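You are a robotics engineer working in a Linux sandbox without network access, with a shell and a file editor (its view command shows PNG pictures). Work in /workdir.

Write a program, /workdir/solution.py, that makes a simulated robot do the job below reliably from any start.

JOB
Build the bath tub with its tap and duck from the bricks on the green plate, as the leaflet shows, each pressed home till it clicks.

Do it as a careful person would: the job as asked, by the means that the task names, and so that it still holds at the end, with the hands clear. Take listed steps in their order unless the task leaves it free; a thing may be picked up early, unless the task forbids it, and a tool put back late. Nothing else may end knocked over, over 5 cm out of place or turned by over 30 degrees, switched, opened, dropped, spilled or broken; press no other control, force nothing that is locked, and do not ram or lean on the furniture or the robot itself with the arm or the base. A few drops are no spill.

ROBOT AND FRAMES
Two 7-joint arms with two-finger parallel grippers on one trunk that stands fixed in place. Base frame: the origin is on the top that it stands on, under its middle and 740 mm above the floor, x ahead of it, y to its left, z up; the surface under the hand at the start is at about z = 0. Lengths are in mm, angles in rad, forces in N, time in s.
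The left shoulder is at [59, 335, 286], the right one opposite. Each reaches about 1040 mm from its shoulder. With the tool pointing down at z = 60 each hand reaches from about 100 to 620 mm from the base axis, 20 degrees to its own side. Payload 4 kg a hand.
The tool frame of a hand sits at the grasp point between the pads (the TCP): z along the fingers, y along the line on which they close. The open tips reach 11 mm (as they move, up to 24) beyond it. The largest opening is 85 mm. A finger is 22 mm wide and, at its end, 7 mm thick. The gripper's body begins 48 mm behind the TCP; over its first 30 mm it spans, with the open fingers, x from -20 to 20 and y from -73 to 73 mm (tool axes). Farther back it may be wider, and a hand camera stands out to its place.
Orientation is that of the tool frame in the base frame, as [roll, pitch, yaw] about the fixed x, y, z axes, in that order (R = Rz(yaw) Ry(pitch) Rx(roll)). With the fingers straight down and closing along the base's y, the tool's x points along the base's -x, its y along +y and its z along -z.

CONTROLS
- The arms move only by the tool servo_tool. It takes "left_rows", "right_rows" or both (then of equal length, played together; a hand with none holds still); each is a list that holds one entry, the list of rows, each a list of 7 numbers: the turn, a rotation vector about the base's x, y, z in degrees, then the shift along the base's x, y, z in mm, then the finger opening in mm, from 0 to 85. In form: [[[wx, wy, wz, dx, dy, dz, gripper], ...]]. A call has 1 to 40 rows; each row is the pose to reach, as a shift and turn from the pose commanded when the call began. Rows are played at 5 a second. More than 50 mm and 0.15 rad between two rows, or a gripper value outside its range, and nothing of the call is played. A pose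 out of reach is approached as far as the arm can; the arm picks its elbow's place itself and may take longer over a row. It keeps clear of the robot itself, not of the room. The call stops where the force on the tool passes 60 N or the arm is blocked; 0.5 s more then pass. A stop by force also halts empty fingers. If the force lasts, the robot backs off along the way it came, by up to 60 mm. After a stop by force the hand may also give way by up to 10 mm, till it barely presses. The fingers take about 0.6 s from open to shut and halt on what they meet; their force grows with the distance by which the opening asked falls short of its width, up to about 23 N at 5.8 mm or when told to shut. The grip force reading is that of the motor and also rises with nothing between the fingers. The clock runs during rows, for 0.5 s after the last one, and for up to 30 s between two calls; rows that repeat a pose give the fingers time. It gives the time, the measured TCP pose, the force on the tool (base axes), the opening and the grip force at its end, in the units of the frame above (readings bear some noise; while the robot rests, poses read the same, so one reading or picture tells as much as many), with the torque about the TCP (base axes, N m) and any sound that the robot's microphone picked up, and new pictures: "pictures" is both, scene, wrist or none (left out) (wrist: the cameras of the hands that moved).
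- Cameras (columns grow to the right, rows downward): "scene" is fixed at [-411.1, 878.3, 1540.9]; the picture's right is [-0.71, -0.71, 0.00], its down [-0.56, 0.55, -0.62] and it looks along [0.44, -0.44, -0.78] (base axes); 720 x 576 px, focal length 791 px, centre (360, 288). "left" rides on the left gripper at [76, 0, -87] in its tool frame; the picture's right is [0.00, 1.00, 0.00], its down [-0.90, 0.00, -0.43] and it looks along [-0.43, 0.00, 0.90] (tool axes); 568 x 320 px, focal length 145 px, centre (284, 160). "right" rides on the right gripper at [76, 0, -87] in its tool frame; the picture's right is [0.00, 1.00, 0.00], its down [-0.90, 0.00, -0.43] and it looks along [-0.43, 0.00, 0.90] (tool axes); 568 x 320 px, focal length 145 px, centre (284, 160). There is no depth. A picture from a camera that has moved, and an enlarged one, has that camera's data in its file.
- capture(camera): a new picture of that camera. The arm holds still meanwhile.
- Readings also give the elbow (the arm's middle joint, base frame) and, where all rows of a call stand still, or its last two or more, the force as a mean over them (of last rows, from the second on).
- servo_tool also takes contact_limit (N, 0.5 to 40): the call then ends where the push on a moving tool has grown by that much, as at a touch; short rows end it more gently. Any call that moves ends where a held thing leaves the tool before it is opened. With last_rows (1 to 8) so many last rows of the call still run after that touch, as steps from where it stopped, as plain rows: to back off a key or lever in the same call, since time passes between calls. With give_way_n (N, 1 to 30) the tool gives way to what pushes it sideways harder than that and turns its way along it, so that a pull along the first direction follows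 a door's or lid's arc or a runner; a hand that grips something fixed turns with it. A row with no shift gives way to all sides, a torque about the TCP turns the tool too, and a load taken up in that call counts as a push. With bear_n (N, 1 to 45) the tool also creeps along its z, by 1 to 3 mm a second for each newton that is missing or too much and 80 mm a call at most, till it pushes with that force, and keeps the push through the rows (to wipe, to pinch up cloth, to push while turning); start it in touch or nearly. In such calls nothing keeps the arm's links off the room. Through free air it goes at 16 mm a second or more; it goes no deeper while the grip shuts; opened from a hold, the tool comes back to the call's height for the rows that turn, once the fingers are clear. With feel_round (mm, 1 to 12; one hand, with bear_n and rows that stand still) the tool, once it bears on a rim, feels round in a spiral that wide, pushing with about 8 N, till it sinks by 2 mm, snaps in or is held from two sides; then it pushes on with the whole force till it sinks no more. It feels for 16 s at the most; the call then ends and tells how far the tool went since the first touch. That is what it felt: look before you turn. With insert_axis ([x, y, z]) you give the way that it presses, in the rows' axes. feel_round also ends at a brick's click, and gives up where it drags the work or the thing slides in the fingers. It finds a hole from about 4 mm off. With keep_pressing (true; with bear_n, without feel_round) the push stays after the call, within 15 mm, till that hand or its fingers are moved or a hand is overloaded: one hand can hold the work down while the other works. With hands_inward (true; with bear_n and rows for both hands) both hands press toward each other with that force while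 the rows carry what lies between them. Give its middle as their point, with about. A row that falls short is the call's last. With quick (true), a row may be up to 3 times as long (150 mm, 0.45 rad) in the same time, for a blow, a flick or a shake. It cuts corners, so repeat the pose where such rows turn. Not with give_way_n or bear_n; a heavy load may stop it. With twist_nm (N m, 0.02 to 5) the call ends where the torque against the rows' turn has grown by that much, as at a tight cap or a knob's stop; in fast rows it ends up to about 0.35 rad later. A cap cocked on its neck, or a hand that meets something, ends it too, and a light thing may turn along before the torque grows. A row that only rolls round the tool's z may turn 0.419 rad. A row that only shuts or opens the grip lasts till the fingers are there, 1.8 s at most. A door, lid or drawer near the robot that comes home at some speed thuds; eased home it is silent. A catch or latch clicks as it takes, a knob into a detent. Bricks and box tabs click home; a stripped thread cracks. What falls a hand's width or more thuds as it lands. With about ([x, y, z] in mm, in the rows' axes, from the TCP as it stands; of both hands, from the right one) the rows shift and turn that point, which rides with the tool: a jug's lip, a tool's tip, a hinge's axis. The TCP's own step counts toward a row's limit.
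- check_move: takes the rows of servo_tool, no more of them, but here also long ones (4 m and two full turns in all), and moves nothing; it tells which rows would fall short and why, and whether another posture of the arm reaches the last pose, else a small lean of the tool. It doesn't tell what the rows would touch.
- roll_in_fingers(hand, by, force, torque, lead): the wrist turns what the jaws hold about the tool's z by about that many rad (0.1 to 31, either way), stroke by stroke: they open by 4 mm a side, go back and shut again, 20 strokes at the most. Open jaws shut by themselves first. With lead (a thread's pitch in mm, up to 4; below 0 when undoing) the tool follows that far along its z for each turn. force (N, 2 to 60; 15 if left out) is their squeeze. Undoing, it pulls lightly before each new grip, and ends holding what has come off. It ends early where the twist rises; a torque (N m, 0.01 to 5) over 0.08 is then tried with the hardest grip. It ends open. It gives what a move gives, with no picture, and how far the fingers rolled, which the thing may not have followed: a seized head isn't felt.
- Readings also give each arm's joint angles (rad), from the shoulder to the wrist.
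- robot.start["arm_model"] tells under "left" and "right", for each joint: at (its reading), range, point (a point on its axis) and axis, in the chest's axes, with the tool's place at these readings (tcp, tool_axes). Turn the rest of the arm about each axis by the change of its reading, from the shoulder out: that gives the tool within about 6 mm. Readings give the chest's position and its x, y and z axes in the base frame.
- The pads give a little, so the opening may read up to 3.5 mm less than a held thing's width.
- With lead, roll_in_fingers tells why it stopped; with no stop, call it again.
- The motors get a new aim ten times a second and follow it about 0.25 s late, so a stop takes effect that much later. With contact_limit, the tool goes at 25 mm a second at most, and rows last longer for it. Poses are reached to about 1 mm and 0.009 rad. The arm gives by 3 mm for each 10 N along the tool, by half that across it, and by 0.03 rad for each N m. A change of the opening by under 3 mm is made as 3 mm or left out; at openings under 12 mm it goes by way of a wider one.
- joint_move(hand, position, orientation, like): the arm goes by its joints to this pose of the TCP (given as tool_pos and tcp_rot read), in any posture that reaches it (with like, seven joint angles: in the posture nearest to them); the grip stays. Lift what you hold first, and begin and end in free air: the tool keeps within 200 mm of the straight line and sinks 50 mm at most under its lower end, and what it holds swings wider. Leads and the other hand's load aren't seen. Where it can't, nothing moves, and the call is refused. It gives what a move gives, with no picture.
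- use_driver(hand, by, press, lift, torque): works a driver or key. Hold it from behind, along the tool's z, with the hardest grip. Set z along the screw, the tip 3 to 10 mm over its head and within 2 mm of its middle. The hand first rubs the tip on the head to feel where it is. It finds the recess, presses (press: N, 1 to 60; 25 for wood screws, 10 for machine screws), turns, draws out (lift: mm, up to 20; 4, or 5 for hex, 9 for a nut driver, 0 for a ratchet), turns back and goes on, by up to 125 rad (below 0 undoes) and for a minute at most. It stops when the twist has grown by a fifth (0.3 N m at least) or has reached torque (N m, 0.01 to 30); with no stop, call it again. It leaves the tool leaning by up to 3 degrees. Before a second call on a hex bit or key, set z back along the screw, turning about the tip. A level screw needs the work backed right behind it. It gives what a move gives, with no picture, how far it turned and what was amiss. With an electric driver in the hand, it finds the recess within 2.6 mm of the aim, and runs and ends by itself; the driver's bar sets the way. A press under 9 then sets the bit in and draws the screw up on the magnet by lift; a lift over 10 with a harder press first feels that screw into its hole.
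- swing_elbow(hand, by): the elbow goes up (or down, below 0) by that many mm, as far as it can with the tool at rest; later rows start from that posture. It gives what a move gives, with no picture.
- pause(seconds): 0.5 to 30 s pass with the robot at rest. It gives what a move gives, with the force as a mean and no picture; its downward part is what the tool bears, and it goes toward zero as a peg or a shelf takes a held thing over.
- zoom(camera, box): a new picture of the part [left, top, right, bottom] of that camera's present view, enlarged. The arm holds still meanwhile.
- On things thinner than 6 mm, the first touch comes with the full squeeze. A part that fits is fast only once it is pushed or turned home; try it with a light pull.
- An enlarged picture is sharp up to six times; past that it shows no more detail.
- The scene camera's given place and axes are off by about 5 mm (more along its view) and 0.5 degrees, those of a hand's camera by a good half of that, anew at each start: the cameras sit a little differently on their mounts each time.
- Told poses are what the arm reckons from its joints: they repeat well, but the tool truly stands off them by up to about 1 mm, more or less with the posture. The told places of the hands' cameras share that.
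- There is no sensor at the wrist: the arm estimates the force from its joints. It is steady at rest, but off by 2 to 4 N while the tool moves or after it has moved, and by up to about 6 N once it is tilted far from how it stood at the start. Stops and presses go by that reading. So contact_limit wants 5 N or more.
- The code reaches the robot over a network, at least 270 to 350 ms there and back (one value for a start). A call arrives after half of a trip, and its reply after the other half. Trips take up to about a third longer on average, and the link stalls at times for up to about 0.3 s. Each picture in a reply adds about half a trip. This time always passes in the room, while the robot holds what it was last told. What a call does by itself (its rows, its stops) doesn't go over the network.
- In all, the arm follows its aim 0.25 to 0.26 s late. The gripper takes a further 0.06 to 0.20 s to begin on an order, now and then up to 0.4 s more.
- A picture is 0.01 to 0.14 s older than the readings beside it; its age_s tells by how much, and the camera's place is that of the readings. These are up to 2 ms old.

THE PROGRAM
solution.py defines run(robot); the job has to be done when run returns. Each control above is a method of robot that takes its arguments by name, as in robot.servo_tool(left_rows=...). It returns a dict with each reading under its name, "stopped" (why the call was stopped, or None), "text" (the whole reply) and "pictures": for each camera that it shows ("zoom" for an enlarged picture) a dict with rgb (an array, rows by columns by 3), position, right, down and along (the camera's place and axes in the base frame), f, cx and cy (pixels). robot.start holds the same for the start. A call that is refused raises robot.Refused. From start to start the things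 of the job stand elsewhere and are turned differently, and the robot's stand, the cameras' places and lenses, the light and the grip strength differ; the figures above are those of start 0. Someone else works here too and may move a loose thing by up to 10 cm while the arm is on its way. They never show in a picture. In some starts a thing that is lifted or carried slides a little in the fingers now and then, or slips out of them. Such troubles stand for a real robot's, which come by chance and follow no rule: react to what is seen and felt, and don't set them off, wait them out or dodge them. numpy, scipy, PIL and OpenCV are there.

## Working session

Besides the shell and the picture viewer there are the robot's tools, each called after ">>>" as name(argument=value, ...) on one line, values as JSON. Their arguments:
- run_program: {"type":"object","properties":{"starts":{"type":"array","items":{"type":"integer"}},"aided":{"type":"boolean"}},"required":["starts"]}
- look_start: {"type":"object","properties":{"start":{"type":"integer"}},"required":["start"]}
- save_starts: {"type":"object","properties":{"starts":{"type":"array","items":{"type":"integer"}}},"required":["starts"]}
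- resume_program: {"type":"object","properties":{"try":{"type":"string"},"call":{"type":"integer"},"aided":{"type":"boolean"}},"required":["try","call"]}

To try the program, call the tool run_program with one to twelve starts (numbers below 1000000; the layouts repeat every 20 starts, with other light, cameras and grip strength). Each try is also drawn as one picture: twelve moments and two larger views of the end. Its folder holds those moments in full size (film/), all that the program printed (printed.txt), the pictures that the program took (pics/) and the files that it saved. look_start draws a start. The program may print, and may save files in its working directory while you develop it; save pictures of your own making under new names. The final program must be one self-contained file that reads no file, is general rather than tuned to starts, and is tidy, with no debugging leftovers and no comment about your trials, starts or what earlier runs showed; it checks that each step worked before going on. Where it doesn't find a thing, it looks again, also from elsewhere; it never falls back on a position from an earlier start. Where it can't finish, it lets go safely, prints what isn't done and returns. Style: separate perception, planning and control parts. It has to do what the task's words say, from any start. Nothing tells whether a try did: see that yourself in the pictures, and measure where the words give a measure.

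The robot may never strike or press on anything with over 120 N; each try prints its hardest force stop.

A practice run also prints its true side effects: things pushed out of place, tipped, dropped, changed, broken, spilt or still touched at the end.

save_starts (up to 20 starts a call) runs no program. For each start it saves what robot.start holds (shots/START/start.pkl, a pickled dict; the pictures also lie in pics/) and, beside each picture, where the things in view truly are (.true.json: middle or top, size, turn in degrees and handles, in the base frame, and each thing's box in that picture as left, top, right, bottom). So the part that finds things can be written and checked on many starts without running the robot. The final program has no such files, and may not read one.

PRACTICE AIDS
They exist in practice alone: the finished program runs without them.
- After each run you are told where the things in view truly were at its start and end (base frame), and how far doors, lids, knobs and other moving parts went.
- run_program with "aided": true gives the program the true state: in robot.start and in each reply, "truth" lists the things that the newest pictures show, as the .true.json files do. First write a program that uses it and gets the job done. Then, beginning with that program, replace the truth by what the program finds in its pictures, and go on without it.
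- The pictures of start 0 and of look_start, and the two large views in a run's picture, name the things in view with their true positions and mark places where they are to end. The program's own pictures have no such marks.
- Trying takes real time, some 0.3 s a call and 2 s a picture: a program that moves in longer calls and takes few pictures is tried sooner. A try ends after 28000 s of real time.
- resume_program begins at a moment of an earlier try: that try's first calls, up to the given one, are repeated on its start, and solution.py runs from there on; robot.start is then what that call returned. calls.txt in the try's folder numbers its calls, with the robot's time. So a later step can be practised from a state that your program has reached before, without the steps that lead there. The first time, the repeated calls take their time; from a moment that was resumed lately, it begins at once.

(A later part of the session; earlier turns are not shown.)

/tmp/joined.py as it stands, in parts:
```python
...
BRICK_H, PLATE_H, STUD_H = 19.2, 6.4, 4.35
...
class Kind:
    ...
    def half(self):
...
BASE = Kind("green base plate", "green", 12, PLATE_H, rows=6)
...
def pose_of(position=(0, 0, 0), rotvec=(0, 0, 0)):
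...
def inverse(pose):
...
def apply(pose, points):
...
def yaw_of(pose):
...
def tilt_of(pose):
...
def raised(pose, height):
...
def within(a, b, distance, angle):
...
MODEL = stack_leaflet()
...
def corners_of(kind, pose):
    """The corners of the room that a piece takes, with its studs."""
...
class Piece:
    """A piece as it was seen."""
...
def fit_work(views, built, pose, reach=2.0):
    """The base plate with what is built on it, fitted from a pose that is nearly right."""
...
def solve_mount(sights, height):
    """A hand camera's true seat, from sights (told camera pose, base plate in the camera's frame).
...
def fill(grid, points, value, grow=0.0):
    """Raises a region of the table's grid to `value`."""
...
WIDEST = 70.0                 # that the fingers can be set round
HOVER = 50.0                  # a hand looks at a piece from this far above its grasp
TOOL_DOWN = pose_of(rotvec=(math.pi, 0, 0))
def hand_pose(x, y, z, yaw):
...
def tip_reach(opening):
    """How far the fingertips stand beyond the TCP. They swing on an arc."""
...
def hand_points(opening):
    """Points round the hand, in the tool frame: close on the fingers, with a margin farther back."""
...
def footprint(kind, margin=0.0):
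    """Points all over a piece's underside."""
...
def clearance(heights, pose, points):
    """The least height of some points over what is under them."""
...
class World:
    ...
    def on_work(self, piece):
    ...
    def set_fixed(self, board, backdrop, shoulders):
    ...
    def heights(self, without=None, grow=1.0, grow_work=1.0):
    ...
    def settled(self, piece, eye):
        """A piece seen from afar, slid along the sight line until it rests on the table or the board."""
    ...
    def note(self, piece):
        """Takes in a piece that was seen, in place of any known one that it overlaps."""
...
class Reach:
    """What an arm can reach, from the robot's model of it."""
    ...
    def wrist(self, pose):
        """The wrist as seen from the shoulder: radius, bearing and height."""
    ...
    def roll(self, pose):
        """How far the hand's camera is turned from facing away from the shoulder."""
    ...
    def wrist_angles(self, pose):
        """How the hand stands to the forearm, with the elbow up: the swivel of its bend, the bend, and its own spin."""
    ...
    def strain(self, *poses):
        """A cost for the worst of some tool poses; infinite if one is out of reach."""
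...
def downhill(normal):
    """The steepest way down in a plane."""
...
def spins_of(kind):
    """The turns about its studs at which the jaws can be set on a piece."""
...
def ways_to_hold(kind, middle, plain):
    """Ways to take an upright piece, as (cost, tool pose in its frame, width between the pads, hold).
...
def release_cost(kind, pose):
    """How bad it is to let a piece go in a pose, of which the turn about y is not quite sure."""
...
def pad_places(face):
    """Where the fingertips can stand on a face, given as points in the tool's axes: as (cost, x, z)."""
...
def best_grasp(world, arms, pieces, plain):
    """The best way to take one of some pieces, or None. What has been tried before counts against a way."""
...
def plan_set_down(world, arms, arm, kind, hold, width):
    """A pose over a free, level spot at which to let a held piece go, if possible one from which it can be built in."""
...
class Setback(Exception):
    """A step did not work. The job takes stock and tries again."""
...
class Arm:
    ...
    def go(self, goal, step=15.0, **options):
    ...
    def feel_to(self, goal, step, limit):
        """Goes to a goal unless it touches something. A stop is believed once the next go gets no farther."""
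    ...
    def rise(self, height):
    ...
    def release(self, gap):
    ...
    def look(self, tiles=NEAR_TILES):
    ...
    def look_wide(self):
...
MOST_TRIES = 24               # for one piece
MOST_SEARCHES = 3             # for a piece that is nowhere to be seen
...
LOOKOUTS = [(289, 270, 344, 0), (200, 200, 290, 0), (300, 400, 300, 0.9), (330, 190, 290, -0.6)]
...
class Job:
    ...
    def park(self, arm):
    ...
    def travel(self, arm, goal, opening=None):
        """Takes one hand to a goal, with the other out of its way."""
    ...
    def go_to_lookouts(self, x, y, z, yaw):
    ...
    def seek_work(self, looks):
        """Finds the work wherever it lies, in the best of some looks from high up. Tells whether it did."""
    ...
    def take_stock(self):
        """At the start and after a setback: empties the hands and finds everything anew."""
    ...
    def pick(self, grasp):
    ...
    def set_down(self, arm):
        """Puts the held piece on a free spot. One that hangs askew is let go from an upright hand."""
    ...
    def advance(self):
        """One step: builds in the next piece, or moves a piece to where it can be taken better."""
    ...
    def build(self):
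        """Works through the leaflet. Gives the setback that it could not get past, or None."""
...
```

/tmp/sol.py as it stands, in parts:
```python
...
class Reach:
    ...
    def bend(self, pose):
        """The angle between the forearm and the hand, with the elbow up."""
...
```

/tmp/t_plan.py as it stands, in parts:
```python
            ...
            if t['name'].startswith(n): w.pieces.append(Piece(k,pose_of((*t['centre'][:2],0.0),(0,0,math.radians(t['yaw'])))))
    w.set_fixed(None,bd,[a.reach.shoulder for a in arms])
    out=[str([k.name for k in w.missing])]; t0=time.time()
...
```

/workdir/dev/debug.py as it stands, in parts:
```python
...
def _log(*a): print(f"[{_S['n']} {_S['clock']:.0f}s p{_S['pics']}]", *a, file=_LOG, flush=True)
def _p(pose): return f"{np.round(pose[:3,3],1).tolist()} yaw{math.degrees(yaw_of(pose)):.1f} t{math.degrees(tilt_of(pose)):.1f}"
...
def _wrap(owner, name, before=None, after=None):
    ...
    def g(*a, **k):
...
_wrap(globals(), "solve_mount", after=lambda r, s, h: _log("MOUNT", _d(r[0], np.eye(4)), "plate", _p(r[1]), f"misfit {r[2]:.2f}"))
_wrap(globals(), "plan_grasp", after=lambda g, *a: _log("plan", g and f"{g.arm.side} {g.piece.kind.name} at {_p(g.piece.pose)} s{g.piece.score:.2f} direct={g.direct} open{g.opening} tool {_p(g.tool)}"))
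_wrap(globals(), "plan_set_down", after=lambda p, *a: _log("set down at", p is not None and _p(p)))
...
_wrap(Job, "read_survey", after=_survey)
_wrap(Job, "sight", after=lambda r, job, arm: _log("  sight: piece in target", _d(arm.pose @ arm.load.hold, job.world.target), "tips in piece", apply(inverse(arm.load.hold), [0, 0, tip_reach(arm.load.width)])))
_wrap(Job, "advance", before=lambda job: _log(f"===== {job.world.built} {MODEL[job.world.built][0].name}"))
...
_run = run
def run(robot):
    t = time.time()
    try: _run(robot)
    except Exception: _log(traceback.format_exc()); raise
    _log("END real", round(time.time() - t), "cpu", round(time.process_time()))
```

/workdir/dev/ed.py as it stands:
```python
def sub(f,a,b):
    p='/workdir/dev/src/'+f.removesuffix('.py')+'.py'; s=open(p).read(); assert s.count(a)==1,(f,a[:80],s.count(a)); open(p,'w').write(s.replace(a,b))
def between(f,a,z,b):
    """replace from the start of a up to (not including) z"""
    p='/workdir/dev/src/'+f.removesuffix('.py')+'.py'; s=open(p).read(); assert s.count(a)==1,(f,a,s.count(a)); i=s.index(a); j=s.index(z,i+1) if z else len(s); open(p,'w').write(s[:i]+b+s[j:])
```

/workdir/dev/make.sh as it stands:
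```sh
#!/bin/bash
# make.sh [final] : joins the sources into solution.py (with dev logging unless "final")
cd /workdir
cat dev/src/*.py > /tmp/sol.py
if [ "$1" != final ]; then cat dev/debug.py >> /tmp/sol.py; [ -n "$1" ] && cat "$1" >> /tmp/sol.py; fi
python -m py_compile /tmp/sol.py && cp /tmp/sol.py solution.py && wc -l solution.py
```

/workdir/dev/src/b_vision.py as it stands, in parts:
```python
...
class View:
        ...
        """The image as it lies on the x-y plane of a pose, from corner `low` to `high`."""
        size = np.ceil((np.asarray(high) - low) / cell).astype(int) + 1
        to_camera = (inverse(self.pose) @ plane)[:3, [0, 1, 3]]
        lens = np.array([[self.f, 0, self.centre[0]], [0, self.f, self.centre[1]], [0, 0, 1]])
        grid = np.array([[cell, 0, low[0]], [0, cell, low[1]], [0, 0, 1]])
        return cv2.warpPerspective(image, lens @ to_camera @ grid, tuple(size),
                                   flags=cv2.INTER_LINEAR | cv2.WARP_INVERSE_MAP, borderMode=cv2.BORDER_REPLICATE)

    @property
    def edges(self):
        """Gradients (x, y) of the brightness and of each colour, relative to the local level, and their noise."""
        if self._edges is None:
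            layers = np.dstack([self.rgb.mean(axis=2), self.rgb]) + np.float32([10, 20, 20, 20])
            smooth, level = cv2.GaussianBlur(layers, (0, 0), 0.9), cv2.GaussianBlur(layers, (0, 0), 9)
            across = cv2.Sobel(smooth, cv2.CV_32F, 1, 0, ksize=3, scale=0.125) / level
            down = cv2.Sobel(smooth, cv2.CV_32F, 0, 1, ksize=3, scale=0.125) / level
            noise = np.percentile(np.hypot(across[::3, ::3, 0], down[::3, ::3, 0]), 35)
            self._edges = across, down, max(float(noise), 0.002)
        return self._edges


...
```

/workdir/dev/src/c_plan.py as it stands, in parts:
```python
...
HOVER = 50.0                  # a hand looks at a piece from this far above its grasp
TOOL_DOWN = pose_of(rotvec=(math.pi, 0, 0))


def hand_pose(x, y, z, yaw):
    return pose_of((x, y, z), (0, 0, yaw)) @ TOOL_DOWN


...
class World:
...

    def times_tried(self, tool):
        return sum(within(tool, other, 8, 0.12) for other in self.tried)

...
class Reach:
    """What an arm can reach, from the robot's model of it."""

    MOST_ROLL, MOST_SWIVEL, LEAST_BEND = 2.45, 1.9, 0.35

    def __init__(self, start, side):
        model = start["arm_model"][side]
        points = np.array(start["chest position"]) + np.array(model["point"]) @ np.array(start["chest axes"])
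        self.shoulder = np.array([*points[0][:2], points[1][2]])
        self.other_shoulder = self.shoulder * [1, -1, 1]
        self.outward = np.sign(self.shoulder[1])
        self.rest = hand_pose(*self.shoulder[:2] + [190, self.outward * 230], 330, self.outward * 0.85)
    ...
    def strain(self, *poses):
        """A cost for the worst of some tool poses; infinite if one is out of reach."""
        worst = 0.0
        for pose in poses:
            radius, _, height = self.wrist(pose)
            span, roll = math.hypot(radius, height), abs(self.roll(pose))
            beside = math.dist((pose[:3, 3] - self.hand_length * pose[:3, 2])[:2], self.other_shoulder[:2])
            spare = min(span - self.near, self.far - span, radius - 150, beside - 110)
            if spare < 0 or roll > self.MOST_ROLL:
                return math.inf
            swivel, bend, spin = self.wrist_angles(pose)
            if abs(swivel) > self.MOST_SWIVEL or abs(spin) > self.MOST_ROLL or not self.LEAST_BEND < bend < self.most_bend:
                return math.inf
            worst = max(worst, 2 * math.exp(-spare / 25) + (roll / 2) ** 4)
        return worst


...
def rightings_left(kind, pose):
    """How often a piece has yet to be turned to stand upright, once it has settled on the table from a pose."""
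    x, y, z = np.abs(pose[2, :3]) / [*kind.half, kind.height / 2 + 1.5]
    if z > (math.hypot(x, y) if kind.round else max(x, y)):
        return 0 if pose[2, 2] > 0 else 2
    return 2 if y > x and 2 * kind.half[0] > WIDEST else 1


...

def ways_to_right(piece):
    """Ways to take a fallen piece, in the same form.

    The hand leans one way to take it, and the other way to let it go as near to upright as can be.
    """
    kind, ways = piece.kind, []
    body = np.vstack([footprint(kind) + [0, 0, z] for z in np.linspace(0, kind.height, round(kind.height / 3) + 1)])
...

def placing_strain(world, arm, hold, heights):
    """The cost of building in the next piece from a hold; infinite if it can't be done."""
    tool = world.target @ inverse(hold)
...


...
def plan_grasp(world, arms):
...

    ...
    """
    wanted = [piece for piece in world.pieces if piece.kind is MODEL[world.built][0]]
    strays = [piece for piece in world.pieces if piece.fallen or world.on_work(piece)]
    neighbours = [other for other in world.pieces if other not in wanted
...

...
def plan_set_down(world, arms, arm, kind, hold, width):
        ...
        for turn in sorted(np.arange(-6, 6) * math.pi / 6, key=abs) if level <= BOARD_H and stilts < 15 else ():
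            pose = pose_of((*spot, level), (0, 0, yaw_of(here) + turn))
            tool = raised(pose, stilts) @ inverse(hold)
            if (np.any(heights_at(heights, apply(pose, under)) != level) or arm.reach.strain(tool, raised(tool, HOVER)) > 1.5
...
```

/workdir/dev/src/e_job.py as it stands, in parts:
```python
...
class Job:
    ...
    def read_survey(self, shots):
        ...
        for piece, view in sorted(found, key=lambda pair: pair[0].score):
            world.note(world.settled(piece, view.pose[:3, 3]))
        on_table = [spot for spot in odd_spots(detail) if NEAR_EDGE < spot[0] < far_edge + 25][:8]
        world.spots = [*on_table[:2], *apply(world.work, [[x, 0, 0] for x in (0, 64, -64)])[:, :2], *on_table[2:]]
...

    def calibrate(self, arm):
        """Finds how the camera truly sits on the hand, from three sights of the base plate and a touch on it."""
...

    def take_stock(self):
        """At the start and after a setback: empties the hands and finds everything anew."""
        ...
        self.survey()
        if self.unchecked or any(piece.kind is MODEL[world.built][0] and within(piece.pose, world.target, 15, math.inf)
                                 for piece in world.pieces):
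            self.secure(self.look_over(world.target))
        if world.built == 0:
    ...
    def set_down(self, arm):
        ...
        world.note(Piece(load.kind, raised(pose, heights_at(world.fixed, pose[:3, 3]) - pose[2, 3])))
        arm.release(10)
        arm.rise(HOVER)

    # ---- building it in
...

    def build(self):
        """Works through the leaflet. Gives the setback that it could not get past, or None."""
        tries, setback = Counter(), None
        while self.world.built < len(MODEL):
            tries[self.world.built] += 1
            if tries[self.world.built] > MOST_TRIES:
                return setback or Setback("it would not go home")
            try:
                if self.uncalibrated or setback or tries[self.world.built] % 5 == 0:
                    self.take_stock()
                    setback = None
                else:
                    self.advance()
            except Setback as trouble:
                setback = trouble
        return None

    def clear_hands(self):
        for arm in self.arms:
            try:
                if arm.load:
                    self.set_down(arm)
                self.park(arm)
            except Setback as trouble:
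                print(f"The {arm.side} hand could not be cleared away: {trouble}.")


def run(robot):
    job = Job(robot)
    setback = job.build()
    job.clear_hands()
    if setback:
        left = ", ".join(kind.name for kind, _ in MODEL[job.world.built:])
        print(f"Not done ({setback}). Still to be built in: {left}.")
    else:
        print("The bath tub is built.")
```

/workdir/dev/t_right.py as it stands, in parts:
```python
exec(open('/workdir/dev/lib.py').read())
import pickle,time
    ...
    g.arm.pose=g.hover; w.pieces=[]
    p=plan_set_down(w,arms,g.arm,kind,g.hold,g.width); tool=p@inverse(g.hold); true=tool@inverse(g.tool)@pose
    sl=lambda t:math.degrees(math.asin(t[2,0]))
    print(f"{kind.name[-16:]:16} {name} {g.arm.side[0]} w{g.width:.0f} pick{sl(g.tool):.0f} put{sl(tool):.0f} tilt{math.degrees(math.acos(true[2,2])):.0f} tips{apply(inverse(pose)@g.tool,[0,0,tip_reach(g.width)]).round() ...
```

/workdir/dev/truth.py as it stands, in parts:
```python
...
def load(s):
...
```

```bash
cd /workdir; cat > /tmp/e4.py <<'EOF'
import sys; sys.path.insert(0,'/workdir/dev')
from ed import *
sub('e_job','''            world.note(world.settled(piece, view.pose[:3, 3]))
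''','''            if piece.score > 0.5 or not world.on_work(piece):
                world.note(world.settled(piece, view.pose[:3, 3]))
''')
between('e_job','    def calibrate(self, arm):','    def take_stock','''    def sight_plate(self, arm, yaw):
        """Looks at the bare base plate from above. Gives the told camera pose, and the plate's pose in the camera's frame."""
        world = self.world
        self.travel(arm, hand_pose(*world.work[:2, 3], 150, yaw), 85.0)
        views = arm.look()
        if not self.seek_work([views]):
            raise Setback("the base plate is not where it was")
        world.work = fit_work(views, 0, world.work, 1.0).pose
        return views[0].told, inverse(views[0].pose) @ world.work

    def touch_plate(self, arm, yaw):
        """Feels for the studs of the bare base plate with the shut fingertips. Gives the height of its underside."""
        studs = BASE.height + STUD_H + tip_reach(0)
        spots = [hand_pose(*apply(self.world.work, [x, 0, studs]), yaw) for x in (0, 16, -16, 32, -32)]
        spot = min(spots, key=lambda pose: max(1.0, arm.reach.strain(pose)))
        arm.asked_opening = 0.0
        arm.go(raised(spot, 12), 25)
        touched = not arm.go(raised(spot, -10), 3, contact_limit=6)
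        height = arm.pose[2, 3] - studs
        arm.rise(40)
        if not touched:
            raise Setback("the base plate is not to be felt")
        return height

    def calibrate(self, arm):
        """Finds how the camera truly sits on the hand, from three sights of the base plate and a touch on it."""
        bearing = arm.reach.wrist(hand_pose(*self.world.work[:3, 3], 0))[1]
        sights = [self.sight_plate(arm, bearing + roll) for roll in (-1.6, 0)]
        height = self.touch_plate(arm, bearing)
        mount, plate, misfit = solve_mount([*sights, self.sight_plate(arm, bearing + 1.6)], height)
        if misfit > 2.5 or np.linalg.norm(mount[:3, 3]) > 12:
            raise Setback(f"the sights of the {arm.side} camera do not agree")
        arm.mount, self.world.work = mount, plate

''')
between('e_job','    def build(self):','def run(robot):','''    def build(self):
        """Works through the leaflet. Gives the setback that it could not get past, or None."""
        world, tries, searches, setback = self.world, Counter(), Counter(), None
        while world.built < len(MODEL):
            kind = MODEL[world.built][0]
            tries[world.built] += 1
            if tries[world.built] > MOST_TRIES:
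                return setback or Setback(f"the {kind.name} would not go home")
            if searches[world.built] >= MOST_SEARCHES:
                return Setback(f"no {kind.name} is to be found")
            try:
                if self.uncalibrated or setback or tries[world.built] % 5 == 0:
                    self.take_stock()
                    setback = None
                    searches[world.built] += world.built < len(MODEL) and not world.wanted
                else:
                    self.advance()
            except Setback as trouble:
                setback = trouble
        return None

    def clear_hands(self):
        """Puts down what the hands still hold, and takes them out of the way."""
        for arm, _ in itertools.product(self.arms, range(2)):
            with contextlib.suppress(Setback):
                if arm.load:
                    self.set_down(arm)
        for arm in self.arms:
            try:
                if arm.load:
                    arm.feel_to(raised(arm.pose, -arm.pose[2, 3]), 5, 6)
                    arm.release(14)
                    arm.rise(HOVER)
                self.park(arm)
            except Setback as trouble:
                print(f"The {arm.side} hand could not be cleared away: {trouble}.")


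''')
sub('c_plan','''    def times_tried(self, tool):''','''    @property
    def wanted(self):
        """The loose pieces of the kind that comes next."""
        return [piece for piece in self.pieces if piece.kind is MODEL[self.built][0]]

    def times_tried(self, tool):''')
sub('c_plan','''    wanted = [piece for piece in world.pieces if piece.kind is MODEL[world.built][0]]
    strays''','''    wanted = world.wanted
    strays''')
sub('e_job','''        if self.unchecked or any(piece.kind is MODEL[world.built][0] and within(piece.pose, world.target, 15, math.inf)
                                 for piece in world.pieces):
''','''        if self.unchecked or any(not piece.fallen and within(piece.pose, world.target, 15, math.inf) for piece in world.wanted):
''')
EOF
python /tmp/e4.py
python - <<'EOF'
p='/workdir/dev/debug.py'; s=open(p).read()
s=s.replace('_wrap(Job, "sight", after','''_wrap(Job, "inspect", before=lambda job, spot: _log("INSPECT", np.round(spot), "for", [k.name for k in job.world.missing]))
_wrap(globals(), "find_fallen", after=lambda p, looks, kind, spot: p and _log("  FALLEN", kind.name, np.round(p.middle, 1), "up", p.pose[2, :3], f"{p.score:.2f}"))
_wrap(Job, "sight", after''')
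open(p,'w').write(s)
p='/workdir/dev/t_plan.py'; s=open(p).read()
s=s.replace("    w.set_fixed(None,bd","    for k in range(0,140,2): fill(bd,[[535+k,-800],[535+k,800],[800,800],[800,-800]],min(275,10+2*k))\n    w.set_fixed(None,bd")
open(p,'w').write(s)
p='/workdir/dev/t_right.py'; s=open(p).read()
s=s.replace("bend{g.arm.reach.bend(g.tool):.1f},{g.arm.reach.bend(tool):.1f}","{np.round(g.arm.reach.wrist_angles(g.tool),1)} {np.round(g.arm.reach.wrist_angles(tool),1)}")
s=s.replace("tool=p@inverse(g.hold)","\n    if p is None: print(kind.name,name,'NO SPOT'); continue\n    tool=p@inverse(g.hold)")
open(p,'w').write(s)
EOF
export OMP_NUM_THREADS=1 OPENBLAS_NUM_THREADS=1; (python dev/t_plan.py > /tmp/o0.txt 2>&1 & python dev/t_right.py 1 > /tmp/o1.txt 2>&1; wait); cut -c1-330 /tmp/o0.txt; cat /tmp/o1.txt
```

```text
0 3.7s [] L [L lean9 pink round brick [352, 457]->[410, 160]] L R R L L L [L lean17 light blue 2x4 plate [484, 364]->[390, 220]] R R L R L L R
1 3.4s [] L [L lean9 pink round brick [293, 528]->[390, 220]] L R R R L L R L R [L lean34 grey 2x3 plate [172, 437]->[350, 240]] R L L R
2 3.2s [] L L R L R [R lean9 white 2x4 brick [334, -426]->[350, -240]] L L L L R [L lean43 grey 2x3 plate [169, 277]->[330, 220]] R [L lean9 yellow 2x3 brick [316, 417]->[350, 240]] R L R
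3 3.5s [] L [L lean9 pink round brick [352, 414]->[370, 220]] R R R R [R78 lean9 white 2x4 brick [336, -357]->[370, -220]] L L L R L R R L R
4 4.5s [] L [L lean17 pink round brick [280, 424]->[350, 260]] R R R L [R lean26 white 2x4 brick [217, -408]->[350, -240]] L R [L lean9 light blue 2x4 plate [488, 316]->[410, 200]] L R [R lean9 grey round brick [331, -397]->[350, -240]] L R R L R
5 3.1s [] L L R L R L L L R L [L lean34 grey 2x3 plate [172, 424]->[350, 240]] R [L lean9 yellow 2x3 brick [364, 408]->[350, 240]] R L R
6 3.4s [] L R R L L L L L R [R lean9 grey round brick [303, -367]->[350, -240]] L [R lean17 grey 2x3 plate [158, 315]->[330, 220]] R [L lean9 yellow 2x3 brick [370, 380]->[350, 240]] R L R
7 4.6s [] L [L lean9 pink round brick [361, 337]->[330, 160]] R R R R [R lean9 white 2x4 brick [330, -348]->[330, -220]] L [L lean0 light blue 2x4 plate [477, 338]->[410, 240]] L [L lean9 light blue 2x4 plate [184, -314]->[330, -220]] L R L [L lean43 grey 2x3 plate [170, 330]->[330, 220]] R L [R lean9 orange 2x3 plate [351, -418
8 4.3s [] L [L lean9 pink round brick [299, 447]->[330, 200]] R [R lean9 white 2x8 brick [388, -313]->[370, -220]] L L L R L L L [R lean17 grey round brick [297, -361]->[350, -240]] L [R lean9 grey 2x3 plate [161, 288]->[330, 220]] R L L R
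9 3.0s ['yellow 2x2 brick'] L L R L R R L [L lean0 light blue 2x4 plate [430, 368]->[390, 220]] R R L [L62 lean26 grey 2x3 plate [160, 376]->[330, 220]] R [L lean17 yellow 2x3 brick [274, 441]->[350, 240]] R [L lean17 orange 2x3 plate [165, -348]->[330, -220]] L NONE
10 4.6s [] L [L lean9 pink round brick [351, 390]->[350, 240]] R R L R [R lean9 white 2x4 brick [348, -350]->[350, -240]] L L L R [R lean17 grey round brick [237, -421]->[350, -240]] L [R62 lean9 grey 2x3 plate [160, 348]->[330, 220]] R [L lean9 yellow 2x3 brick [382, 316]->[350, 240]] R L R
11 3.7s [] L [L lean9 pink round brick [322, 339]->[390, 220]] L R R L L L L L L R L [R lean9 orange 2x3 plate [358, -356]->[350, -240]] L R
12 4.2s [] R [L lean9 pink round brick [311, 498]->[330, 220]] R R R L [R lean9 white 2x4 brick [360, -341]->[390, -220]] R L [L lean0 light blue 2x4 plate [473, 420]->[390, 220]] R R L [L lean17 grey 2x3 plate [192, 483]->[350, 240]] R [L lean17 yellow 2x3 brick [271, 380]->[350, 240]] R L R
13 3.0s ['yellow 2x2 brick'] L L R R L [R lean17 white 2x4 brick [265, -374]->[350, -220]] L R [L78 lean0 light blue 2x4 plate [468, 355]->[410, 200]] L L L R R L NONE
14 4.6s [] L [L lean9 pink round brick [358, 415]->[350, 240]] R R R L [R lean9 white 2x4 brick [349, -347]->[370, -220]] L L L R [R lean26 grey round brick [203, -406]->[350, -240]] L [R62 lean9 grey 2x3 plate [160, 285]->[330, 220]] R [L lean26 yellow 2x3 brick [268, 421]->[350, 240]] R L R
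15 4.4s [] L [L lean17 pink round brick [266, 410]->[350, 260]] R L R L L L L R [R lean17 grey round brick [282, -370]->[350, -240]] L R [L lean9 yellow 2x3 brick [329, 420]->[350, 240]] R [R62 lean26 orange 2x3 plate [200, -415]->[350, -240]] L R
16 3.8s [] L [L lean9 pink round brick [318, 421]->[350, 240]] R L R L L L L R L [L62 lean34 grey 2x3 plate [160, 355]->[330, 220]] R [L lean17 yellow 2x3 brick [243, 413]->[350, 240]] R [R lean43 orange 2x3 plate [161, -421]->[350, -240]] L R
17 4.6s [] L [L lean9 pink round brick [381, 378]->[350, 240]] R R L41 R [R78 lean9 white 2x4 brick [304, -367]->[350, -240]] L L L R [R lean9 grey round brick [362, -359]->[350, -240]] L [R62 lean9 grey 2x3 plate [176, 296]->[330, 220]] R [L62 lean9 yellow 2x3 brick [320, 415]->[350, 240]] R L L
18 3.1s ['grey round brick'] [L lean9 pink round brick [332, 425]->[370, 200]] R L R R L [R lean17 white 2x4 brick [275, -404]->[350, -240]] L L L R NONE R L L R
19 2.8s ['grey round brick'] L L R L R L L [L lean0 light blue 2x4 plate [467, 314]->[410, 200]] L [R lean9 grey round brick [294, -418]->[350, -240]] L NONE R R L R
pink round brick side l w32 pick-40 put30 tilt20 tips[ 0 -7  4] [-0.8  0.8 -0.2] [ 0.7  0.9 -2.4] 1.9s 0.4s
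pink round brick end r w32 pick0 put60 tilt30 tips[ 9  0 10] [-0.   1.  -0.8] [ 1.   1.4 -2.4] 1.8s 0.2s
pink round brick over l w32 pick-40 put70 tilt70 tips[-2 -4 15] [-0.4  1.1 -0.3] [-1.1  1.6  2.4] 1.8s 0.4s
pink round brick lean l w32 pick-10 put20 tilt14 tips[ 2 -4  2] [-0.3  0.5 -0.5] [ 0.7  0.5 -2.4] 2.3s 0.3s
white 2x8 brick  side r w24 pick-30 put50 tilt90 tips[-1 -2 10] [0.5 0.8 0.3] [ 1.3  0.9 -2.4] 0.3s 0.2s
white 2x8 brick  end r w32 pick-40 put30 tilt20 tips[-9  0  9] [-0.4  1.1 -0.2] [-0.7  0.9  2.4] 0.5s 0.1s
white 2x8 brick  over r w32 pick-40 put70 tilt70 tips[-4  0 14] [0.  1.1 0. ] [ 1.1  1.6 -2.3] 0.3s 0.2s
white 2x8 brick  lean l w32 pick15 put30 tilt11 tips[-6  0  7] [ 1.4  0.6 -0.9] [-0.9  0.6  1.7] 0.3s 0.0s
white 2x4 brick  side l w64 pick40 put-30 tilt20 tips[ 0 -4  6] [ 1.8  0.5 -2.4] [-0.5  1.3 -1. ] 0.5s 0.0s
white 2x4 brick  end l w32 pick-20 put50 tilt20 tips[-9  0 13] [-0.2  0.9 -0.3] [ 0.9  1.2 -2.4] 0.5s 0.1s
white 2x4 brick  over r w32 pick-40 put70 tilt70 tips[-4  0 14] [0.2 1.4 0.2] [ 1.1  1.7 -2.3] 0.7s 0.2s
white 2x4 brick  lean r w64 pick-38 put0 tilt1 tips[0 0 1] [-0.3  0.9  0.3] [-0.   0.4 -0.2] 0.6s 0.0s
white 2x2 brick  side l w32 pick-40 put30 tilt20 tips[ 0 -4  6] [0.8 0.8 0.2] [ 0.7  0.8 -2.4] 0.4s 0.0s
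white 2x2 brick  end r w32 pick-40 put30 tilt20 tips[ 4  0 14] [ 1.4  0.7 -0.2] [-0.7  0.8  2.4] 0.5s 0.0s
white 2x2 brick  over r w32 pick-40 put70 tilt70 tips[ 0  4 15] [0.1 1.4 0.1] [ 1.1  1.6 -2.3] 0.6s 0.2s
white 2x2 brick  lean l w32 pick-0 put-30 tilt11 tips[ 0 -4  5] [ 0.8  0.4 -0.6] [0.2 1.2 0.2] 0.5s 0.0s
t blue 2x4 plate side l w64 pick20 put-40 tilt30 tips[ 0 -2  3] [ 0.9  0.5 -2.4] [-0.9  0.8 -0.1] 0.4s 0.0s
t blue 2x4 plate end l w32 pick-30 put40 tilt20 tips[4 0 1] [-0.7  0.7 -0.3] [-0.9  0.9  2.4] 0.5s 0.1s
t blue 2x4 plate over r w32 pick-40 put70 tilt70 tips[1 0 2] [1.3 0.7 0. ] [ 1.   1.6 -2.4] 0.7s 0.2s
t blue 2x4 plate lean l w64 pick-29 put0 tilt11 tips[ 0 -1 -1] [-0.9  0.7  0.2] [ 0.   0.4 -1.7] 0.6s 0.0s
grey 2x3 plate   side r w48 pick-40 put30 tilt20 tips[ 0 -5  7] [ 1.   0.6 -0.2] [-0.8  0.7  2.4] 0.4s 0.1s
grey 2x3 plate   end r w32 pick-30 put30 tilt30 tips[4 0 1] [-0.2  1.1 -0.2] [ 0.7  0.8 -2.4] 0.5s 0.1s
grey 2x3 plate   over l w32 pick-40 put70 tilt70 tips[1 0 2] [-0.4  1.3 -0.3] [-1.1  1.5  2.4] 0.5s 0.2s
grey 2x3 plate   lean l w48 pick-19 put-30 tilt31 tips[ 0 -2  2] [ 0.3  0.7 -0.5] [-0.1  1.  -0.1] 0.5s 0.0s
yellow 2x3 brick side l w48 pick30 put-40 tilt20 tips[ 0 -5  7] [ 0.6  0.7 -1.2] [-0.7  1.2 -1. ] 0.5s 0.0s
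yellow 2x3 brick end r w32 pick-30 put40 tilt20 tips[-1  0 10] [-0.3  0.9 -0.2] [-1.2  0.8  2.4] 0.5s 0.2s
yellow 2x3 brick over l w32 pick-40 put70 tilt70 tips[3 0 6] [0.3 1.1 0.2] [-1.   1.7  2.4] 0.6s 0.2s
yellow 2x3 brick lean r w48 pick-10 put20 tilt11 tips[ 0 -4  3] [0.1 0.8 1.1] [-1.   0.4  2.4] 0.6s 0.0s
```

```bash
cd /workdir; cat > /tmp/e5.py <<'EOF'
import sys; sys.path.insert(0,'/workdir/dev')
from ed import *
sub('c_plan','''    return 2 if y > x and 2 * kind.half[0] > WIDEST else 1
''','''    return 3 if x > y and 2 * kind.half[0] > WIDEST else 1
''')
between('c_plan','def ways_to_right(piece):','def placing_strain','''def best_release(kind, hold, width):
    """How to lean the hand to let a piece go as near to upright as can be, with the hand clear of the table.

    Gives the cost, and the pose in the tool frame in which the piece is to settle; or None.
    """
    for cost, tool in sorted(((tilt_of(tool) ** 2 + release_cost(kind, tool @ hold), tool) for tool in RELEASES), key=lambda one: one[0]):
        corners = corners_of(kind, tool @ hold)
        if apply(tool, hand_points(round(width + 10)))[:, 2].min() > corners[:, 2].min() + 2:
            lengthwise = abs(hold[0, 0]) + abs(hold[2, 0]) > abs(hold[1, 0])
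            rest = pose_of((*corners[:, :2].mean(axis=0), corners[:, 2].min()), (0, 0, 0 if lengthwise else math.pi / 2))
            return cost, inverse(tool) @ rest
    return None


def ways_to_right(piece):
    """Ways to take a fallen piece, in the form of ways_to_hold. The hand leans one way to take it, and back to let it go."""
    kind, ways = piece.kind, []
    body = np.vstack([footprint(kind) + [0, 0, z] for z in np.linspace(0, kind.height, round(kind.height / 3) + 1)])
    for closing in np.array([*((math.cos(spin), math.sin(spin), 0) for spin in spins_of(kind)), (0, 0, 1), (0, 0, -1)]):
        width = kind.height + STUD_H if closing[2] else 2 * np.linalg.norm(kind.half * closing[:2])
        jaws = piece.pose[:3, :3] @ closing
        if width > WIDEST or abs(jaws[2]) > 0.72:
            continue
        level = pose_of(piece.middle)
        level[:3, :3] = np.column_stack([np.cross(jaws, downhill(jaws)), jaws, downhill(jaws)])
        face = body[body @ closing > (body @ closing).max() - 1.5]
        for lean in LEANS:
            frame = inverse(piece.pose) @ level @ pose_of(rotvec=(0, lean, 0))
            for cost, shift, tips in sorted(pad_places(apply(inverse(frame), face)))[:12]:
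                tool = frame @ pose_of((shift, 0, tips - tip_reach(width)))
                if release := best_release(kind, inverse(tool), width):
                    ways.append((cost + lean ** 2 + 3 * abs(jaws[2]) + release[0], tool, width, release[1]))
    return ways


''')
sub('c_plan','''TOOL_DOWN = pose_of(rotvec=(math.pi, 0, 0))
''','''TOOL_DOWN = pose_of(rotvec=(math.pi, 0, 0))

# How the hand may lean to take a fallen piece (one way its camera soon meets the table), and to let it go.
LEANS = np.radians(np.arange(-40, 80, 10))
RELEASES = [TOOL_DOWN @ pose_of(rotvec=turn) for turn in [*((0, lean, 0) for lean in LEANS), (0.8, 0, 0), (-0.8, 0, 0)]]
''')
sub('c_plan','''            pose = pose_of((*spot, level), (0, 0, yaw_of(here) + turn))
''','''            pose = pose_of((*spot, level), (0, 0, yaw_of(arm.pose) - yaw_of(inverse(hold)) + turn))
''')
sub('c_plan','''            worst = max(worst, 2 * math.exp(-spare / 25) + (roll / 2) ** 4)
''','''            worst = max(worst, 2 * math.exp(-spare / 25) + (max(roll, abs(spin)) / 2) ** 4)
''')
sub('e_job','''        arm.release(10)
        arm.rise(HOVER)
''','''        arm.release(10)
        arm.shift(-HOVER * downhill(arm.pose[:3, 1]))
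''')
EOF
python /tmp/e5.py; export OMP_NUM_THREADS=1 OPENBLAS_NUM_THREADS=1;  sed -i 's/put{sl(tool):.0f}/put{sl(tool):.0f}\/{math.degrees(math.asin(tool[2,1])):.0f}/' dev/t_right.py; python dev/t_right.py 1
```

```text
pink round brick side l w32 pick-40 put30/0 tilt20 tips[ 0 -7  4] [-0.8  0.8 -0.2] [-0.8  0.8  2.2] 2.7s 0.4s
pink round brick end l w24 pick-20 put0/-46 tilt44 tips[-3 -1 10] [-0.3  0.6 -0.2] [ 0.3  1.3 -1.4] 2.7s 0.2s
pink round brick over NO SPOT
pink round brick lean l w32 pick-10 put20/0 tilt14 tips[ 2 -4  2] [-0.3  0.5 -0.5] [-0.9  0.4  2.2] 3.7s 0.3s
white 2x8 brick  side r w24 pick-20 put0/46 tilt44 tips[-2 -5 10] [0.5 0.6 0.4] [-0.2  1.4  1.4] 0.4s 0.0s
white 2x8 brick  end r w32 pick-40 put30/0 tilt20 tips[-9  0  9] [-0.4  1.1 -0.2] [-0.8  0.8  2.1] 0.7s 0.2s
white 2x8 brick  over r w32 pick-40 put60/0 tilt80 tips[-4  0 14] [0.  1.1 0. ] [ 1.1  1.3 -2.1] 0.3s 0.4s
white 2x8 brick  lean l w32 pick15 put30/0 tilt11 tips[-6  0  7] [ 1.4  0.6 -0.9] [-1.   0.4  1.7] 0.3s 0.0s
white 2x4 brick  side r w24 pick-30 put0/-46 tilt44 tips[ 1 -2 10] [-0.2  0.8 -0.1] [ 0.5  1.1 -1.3] 0.7s 0.0s
white 2x4 brick  end l w32 pick-20 put50/0 tilt20 tips[-9  0 13] [-0.2  0.9 -0.3] [-1.2  1.   2.2] 0.7s 0.4s
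white 2x4 brick over NO SPOT
white 2x4 brick  lean r w64 pick-38 put0/0 tilt1 tips[0 0 1] [-0.3  0.9  0.3] [-0.   0.4  0. ] 0.7s 0.0s
white 2x2 brick  side l w32 pick-40 put30/0 tilt20 tips[ 0 -4  6] [0.8 0.8 0.2] [-1.3  0.5  2.2] 0.7s 0.1s
white 2x2 brick  end r w24 pick-10 put0/46 tilt44 tips[ 0  0 10] [0.1 0.5 0.3] [-0.3  1.3  1.4] 0.7s 0.0s
white 2x2 brick over NO SPOT
white 2x2 brick  lean l w32 pick-0 put-30/0 tilt11 tips[ 0 -4  5] [ 0.8  0.4 -0.6] [0.2 1.2 0.2] 0.7s 0.0s
t blue 2x4 plate side l w11 pick0 put0/46 tilt44 tips[0 3 3] [-0.   0.4  0.3] [-0.9  0.9  1.4] 0.7s 0.0s
t blue 2x4 plate end l w32 pick-30 put40/0 tilt20 tips[4 0 1] [-0.7  0.7 -0.3] [ 0.9  0.9 -2.2] 0.7s 0.2s
light blue 2x4 plate over NO SPOT
t blue 2x4 plate lean l w64 pick-29 put0/0 tilt11 tips[ 0 -1 -1] [-0.9  0.7  0.2] [-0.   0.4 -1.5] 0.8s 0.0s
grey 2x3 plate   side r w11 pick-30 put0/46 tilt44 tips[-1 -2  3] [0.1 0.8 0. ] [-0.3  1.3  1.3] 0.7s 0.0s
grey 2x3 plate   end r w32 pick-30 put30/0 tilt30 tips[4 0 1] [-0.2  1.1 -0.2] [-0.9  0.6  1.9] 0.7s 0.2s
grey 2x3 plate over NO SPOT
grey 2x3 plate   lean l w48 pick-19 put-30/0 tilt31 tips[ 0 -2  2] [ 0.3  0.7 -0.5] [-0.1  1.  -0.1] 0.8s 0.0s
yellow 2x3 brick side r w24 pick-20 put0/-46 tilt44 tips[ 2 -5 10] [-0.4  0.7 -0.5] [ 0.3  1.3 -1.4] 0.7s 0.0s
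yellow 2x3 brick end r w32 pick-30 put40/0 tilt20 tips[-1  0 10] [-0.3  0.9 -0.2] [-0.8  1.1  2.2] 0.7s 0.2s
yellow 2x3 brick over NO SPOT
yellow 2x3 brick lean r w48 pick-10 put20/0 tilt11 tips[ 0 -4  3] [0.1 0.8 1.1] [-0.8  0.5  2.2] 0.7s 0.1s
```

```bash
cd /workdir; cat > /tmp/t2.py <<'EOF'
exec(open('/workdir/dev/lib.py').read())
import pickle
st=pickle.load(open(f'/workdir/shots/0/start.pkl','rb')); R={s[0]:Reach(st,s) for s in ('left','right')}
out=[]
for f in glob.glob('/workdir/runs/020_*/log.txt'):
    for l in open(f):
        m=re.search(r'\. ([lr]) \d+r .*? -> (\[.*?\]) yaw(\S+) t(\S+) .*(\[[^\[]*\])\s*$',l)
        if m and float(m.group(4))>46 and m.group(5).count(',')==6:
            p=pose_of(eval(m.group(2)),(0,0,math.radians(float(m.group(3)))))@TOOL_DOWN@pose_of(rotvec=(0,math.radians(float(m.group(4))),0))
            r=R[m.group(1)]
            try: a=np.round(r.wrist_angles(p),1).tolist()
            except ValueError: a=[9,9,9]
            out.append((abs(a[2]),f"{m.group(1)} t{m.group(4)} roll{r.roll(p):.1f} rad{r.wrist(p)[0]:.0f} {a} {m.group(5)}"))
for _,o in sorted(set(out))[::2]: print(o)
EOF
python /tmp/t2.py | head -50
```

```text
l t50.4 roll-1.3 rad455 [-1.1, 1.0, 2.0] [-0.2, 0.6, -0.4, 1.7, -0.9, 0.8, 1.9]
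l t50.0 roll1.9 rad526 [0.9, 1.2, -2.4] [1.5, 0.8, 0.2, 1.6, 0.8, 1.2, -2.3]
l t70.2 roll1.9 rad518 [1.2, 1.4, -2.6] [1.5, 1.1, -0.3, 1.6, 1.3, 1.6, -2.7]
r t47.3 roll2.1 rad493 [0.7, 1.3, -2.6] [-0.7, 1.1, -1.0, 1.7, 0.1, 1.0, 1.8]
l t70.2 roll1.8 rad504 [1.2, 1.3, -2.7] [1.8, 1.1, -0.0, 1.6, 1.2, 1.4, -2.7]
l t49.3 roll1.8 rad358 [1.1, 1.0, -2.8] [1.8, 0.7, 0.1, 2.2, 1.0, 0.9, -2.8]
l t60.0 roll-1.9 rad412 [-1.1, 1.2, 2.8] [-1.0, 1.4, -1.3, 2.0, 0.5, 0.6, 1.4]
l t70.2 roll1.6 rad424 [1.4, 1.3, -2.8] [1.4, 0.9, 0.0, 1.9, 1.4, 1.2, -2.8]
l t70.4 roll-2.0 rad423 [-1.1, 1.4, 2.8] [-0.7, 1.4, -1.4, 1.9, 0.2, 0.8, 1.6]
r t48.3 roll2.1 rad354 [0.8, 1.0, -2.8] [-3.1, -0.7, -2.5, 2.1, -1.0, 1.4, 3.1]
r t70.0 roll-2.0 rad405 [-1.1, 1.4, 2.8] [1.6, 0.7, 0.4, 2.0, 1.0, 1.2, -2.6]
l t52.1 roll1.8 rad365 [1.2, 1.0, -2.9] [1.4, 0.8, -0.4, 2.1, 1.3, 1.2, -3.0]
l t70.0 roll-1.9 rad360 [-1.2, 1.3, 2.9] [-0.6, 0.8, -0.4, 2.1, -1.0, 1.1, 2.8]
l t70.0 roll2.0 rad283 [1.2, 1.1, 2.9] [3.0, 1.3, 1.0, 2.4, 0.3, 0.4, -2.2]
l t70.2 roll-1.7 rad390 [-1.4, 1.3, 2.9] [-0.8, 1.6, -1.4, 2.0, 0.7, 0.5, 1.1]
l t70.3 roll-1.7 rad385 [-1.3, 1.3, 2.9] [-0.6, 1.3, -1.2, 2.0, -0.1, 0.4, 1.8]
l t70.7 roll1.9 rad377 [1.2, 1.3, -2.9] [1.8, 0.9, 0.6, 2.1, 1.0, 0.9, -2.6]
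r t67.9 roll-1.8 rad375 [-1.3, 1.2, 2.9] [1.5, 0.8, 0.1, 2.1, 1.2, 1.2, -2.9]
l t50.0 roll2.1 rad348 [0.9, 1.0, -3.0] [1.6, 0.8, 0.1, 2.2, 0.8, 0.9, -2.9]
l t50.3 roll-2.0 rad295 [-1.0, 1.0, 3.0] [-1.0, 1.3, -1.5, 2.3, 0.8, 0.6, 0.9]
l t70.2 roll-2.2 rad406 [-0.9, 1.3, 3.0] [-1.2, 1.8, -1.6, 2.0, 0.7, 1.1, 1.3]
l t70.3 roll2.1 rad332 [1.0, 1.2, 3.0] [1.8, 1.1, 0.3, 2.2, 0.9, 0.9, -3.1]
r t57.2 roll-1.6 rad282 [-1.6, 1.0, -3.0] [1.8, 1.2, 1.1, 2.4, 1.4, 0.0, -3.1]
l t69.6 roll1.9 rad302 [1.3, 1.2, 3.1] [3.0, 1.2, 1.2, 2.4, 0.4, 0.3, -2.1]
l t70.3 roll0.9 rad375 [2.2, 1.2, -3.1] [1.6, 1.1, -0.1, 2.1, 2.2, 1.3, -3.1]
```

```bash
cd /workdir; cat > /tmp/e6.py <<'EOF'
import sys; sys.path.insert(0,'/workdir/dev')
from ed import *
sub('c_plan','(max(roll, abs(spin)) / 2) ** 4','max(roll / 2, abs(spin) / 2.4) ** 4')
sub('c_plan','abs(spin) > self.MOST_ROLL or','abs(spin) > self.MOST_SPIN or')
sub('c_plan','MOST_ROLL, MOST_SWIVEL, LEAST_BEND = 2.45, 1.9, 0.35','MOST_ROLL, MOST_SPIN, MOST_SWIVEL, LEAST_BEND = 2.45, 2.8, 1.9, 0.35')
EOF
python /tmp/e6.py; export OMP_NUM_THREADS=1 OPENBLAS_NUM_THREADS=1; python dev/t_right.py 2 | grep -v " lean \| end "
cat > dev/x_tumble.py <<'EOF'

def _truths(job):
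    seen = {}
    for arm in job.arms:
        arm.look_wide()
        for t in _S["truth"]: seen[t["name"], tuple(np.round(np.array(t["centre"]) / 6))] = t
    _log("TRUTH", [(t["name"][:22], t["centre"], t["tilt"]) for t in seen.values() if t["tilt"] > 20 and "leaflet" not in t["name"]])

def _tumble(job, piece, want, rng, onwork):
    global release_cost
    world, cost, fallen = job.world, release_cost, Piece.fallen
    Piece.fallen = property(lambda self: True)
    release_cost = lambda kind, pose: 30 * abs(pose[2, 2] - want) + (0 if kind.cols < 8 else 30 * abs(pose[2, 0]))
    try:
        grasp = best_grasp(world, job.arms, [piece], False)
        if grasp is None: return
        arm = grasp.arm
        job.travel(arm, grasp.hover, grasp.opening); job.pick(grasp)
        spot, lift = plan_set_down(world, job.arms, arm, piece.kind, grasp.hold, grasp.width), 2 if want > -0.2 else 15
        for _ in range(80 if onwork else 0):
            p = apply(world.work, [rng.uniform(-95, 95), rng.uniform(-50, 50), 0]); cand = pose_of((*p[:2], 0), (0, 0, rng.uniform(-3, 3)))
            h = world.heights(grow=5, grow_work=5); tool = cand @ inverse(grasp.hold)
            up = 8 - min(clearance(h, tool, hand_points(round(grasp.width + 14))), clearance(h, cand, footprint(piece.kind, 5)))
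            if arm.reach.strain(raised(tool, up), raised(tool, up + 60)) < 1.5:
                spot, lift = raised(cand, up), 1; break
        if spot is None: raise Setback("no spot")
        tool = raised(spot, lift) @ inverse(grasp.hold)
        job.travel(arm, raised(tool, 40)); arm.feel_to(tool, 15, 8)
        _log("DROP", piece.kind.name, want, lift, _p(spot)); arm.release(14); arm.shift(-50 * downhill(arm.pose[:3, 1]))
        world.pieces.append(Piece(piece.kind, spot))
    except Setback as e:
        for arm in job.arms:
            if arm.load: arm.release(14)
    finally:
        release_cost, Piece.fallen = cost, fallen

def run(robot):
    job = Job(robot); _S["job"] = job; world = job.world
    rng = np.random.default_rng(int(abs(robot.start["left_tool_pos"][0] * 1000 + robot.start["truth"][0]["centre"][0] * 7 + robot.start["truth"][1]["centre"][1])))
    try:
        count = int(rng.choice([0, 1, 3, 4]))
        job.take_stock()
        while world.built < count:
            try: job.advance()
            except Setback: job.take_stock()
        for round_ in range(3):
            _log("######## round", round_)
            todo = [p for p in world.pieces if not p.fallen]; rng.shuffle(todo)
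            for k, piece in enumerate(todo[:2]):
                _tumble(job, piece, rng.choice([-0.35, 0.1, 0.3]), rng, k == 1 and rng.random() < 0.5)
            _log("######## recover"); world.tried.clear()
            for tries in range(6):
                try:
                    if tries == 0: job.go_to_lookouts(*LOOKOUTS[0]); _truths(job)
                    job.take_stock()
                    if not any(p.fallen or world.on_work(p) for p in world.pieces):
                        _log("######## RECOVERED" if not world.missing else "######## LOST", tries); break
                    while any(p.fallen or world.on_work(p) for p in world.pieces) and tries < 99:
                        before = list(world.pieces); built = world.built
                        job.advance()
                        if any(p in world.pieces for p in before if p.fallen) and not any(p not in world.pieces for p in before if p.fallen or world.on_work(p)): break
                except Setback: pass
            else: _log("######## FAILED")
        job.go_to_lookouts(*LOOKOUTS[0]); _truths(job)
    except Exception: _log(traceback.format_exc()); raise
    _log("END")
EOF
sed -i 's/s{g.piece.score:.2f} direct={g.direct}/s{g.piece.score:.2f} {"FALLEN w%.0f" % g.width if g.piece.fallen else ""} direct={g.direct}/' dev/debug.py; dev/make.sh dev/x_tumble.py
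```

```text
pink round brick side r w24 pick-30 put0/-46 tilt44 tips[-2  3 10] [-0.3  0.8 -0.2] [ 0.5  1.1 -1.3] 2.6s 0.2s
pink round brick over l w32 pick-40 put70/0 tilt70 tips[-5  0 16] [-0.2  0.9 -0.1] [-0.9  1.6  2.6] 3.1s 0.4s
white 2x8 brick  side r w24 pick-20 put0/46 tilt44 tips[-2 -5 10] [-0.6  0.5 -0.4] [-1.   0.8  1.5] 0.4s 0.0s
white 2x8 brick  over l w32 pick-40 put60/0 tilt80 tips[ 4  0 14] [0.5 1.  0.2] [-1.   1.4  2.5] 0.4s 0.2s
white 2x4 brick  side r w64 pick-30 put40/0 tilt20 tips[ 0 -5  7] [-0.   0.9 -0. ] [ 0.7  1.1 -2.6] 0.7s 0.1s
white 2x4 brick  over l w32 pick-40 put70/0 tilt70 tips[ 4  0 14] [0.3 1.  0.2] [-0.9  1.6  2.6] 0.7s 0.1s
white 2x2 brick  side r w24 pick0 put0/46 tilt44 tips[ 0  3 10] [-0.   0.4  1. ] [-0.1  1.4  1.5] 0.7s 0.0s
white 2x2 brick  over l w32 pick-40 put70/0 tilt70 tips[ 0 -4 15] [-0.5  0.8 -0.1] [ 1.   1.6 -2.5] 0.7s 0.2s
t blue 2x4 plate side r w11 pick-20 put0/-46 tilt44 tips[ 2 -5  3] [-0.4  0.7 -0.4] [ 0.2  1.3 -1.4] 0.8s 0.0s
t blue 2x4 plate over l w32 pick60 put-40/0 tilt80 tips[-5  0  0] [-1.2  1.2  2.2] [1.2 0.7 1. ] 0.8s 0.0s
grey 2x3 plate   side r w48 pick-30 put30/0 tilt30 tips[ 0 -2  2] [0.5 0.8 0.3] [-0.8  0.7  2.6] 0.7s 0.0s
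grey 2x3 plate   over r w32 pick-20 put70/0 tilt90 tips[1 0 6] [-0.1  0.6 -0.1] [ 1.4  1.3 -2.6] 0.8s 0.3s
yellow 2x3 brick side r w48 pick-30 put40/0 tilt20 tips[ 0 -5  7] [0.2 0.9 0.1] [ 0.6  1.1 -2.6] 0.7s 0.1s
yellow 2x3 brick over r w32 pick-40 put70/0 tilt70 tips[-4  0 15] [0.6 1.  0.3] [ 1.   1.7 -2.3] 0.7s 0.2s
2221 solution.py
```

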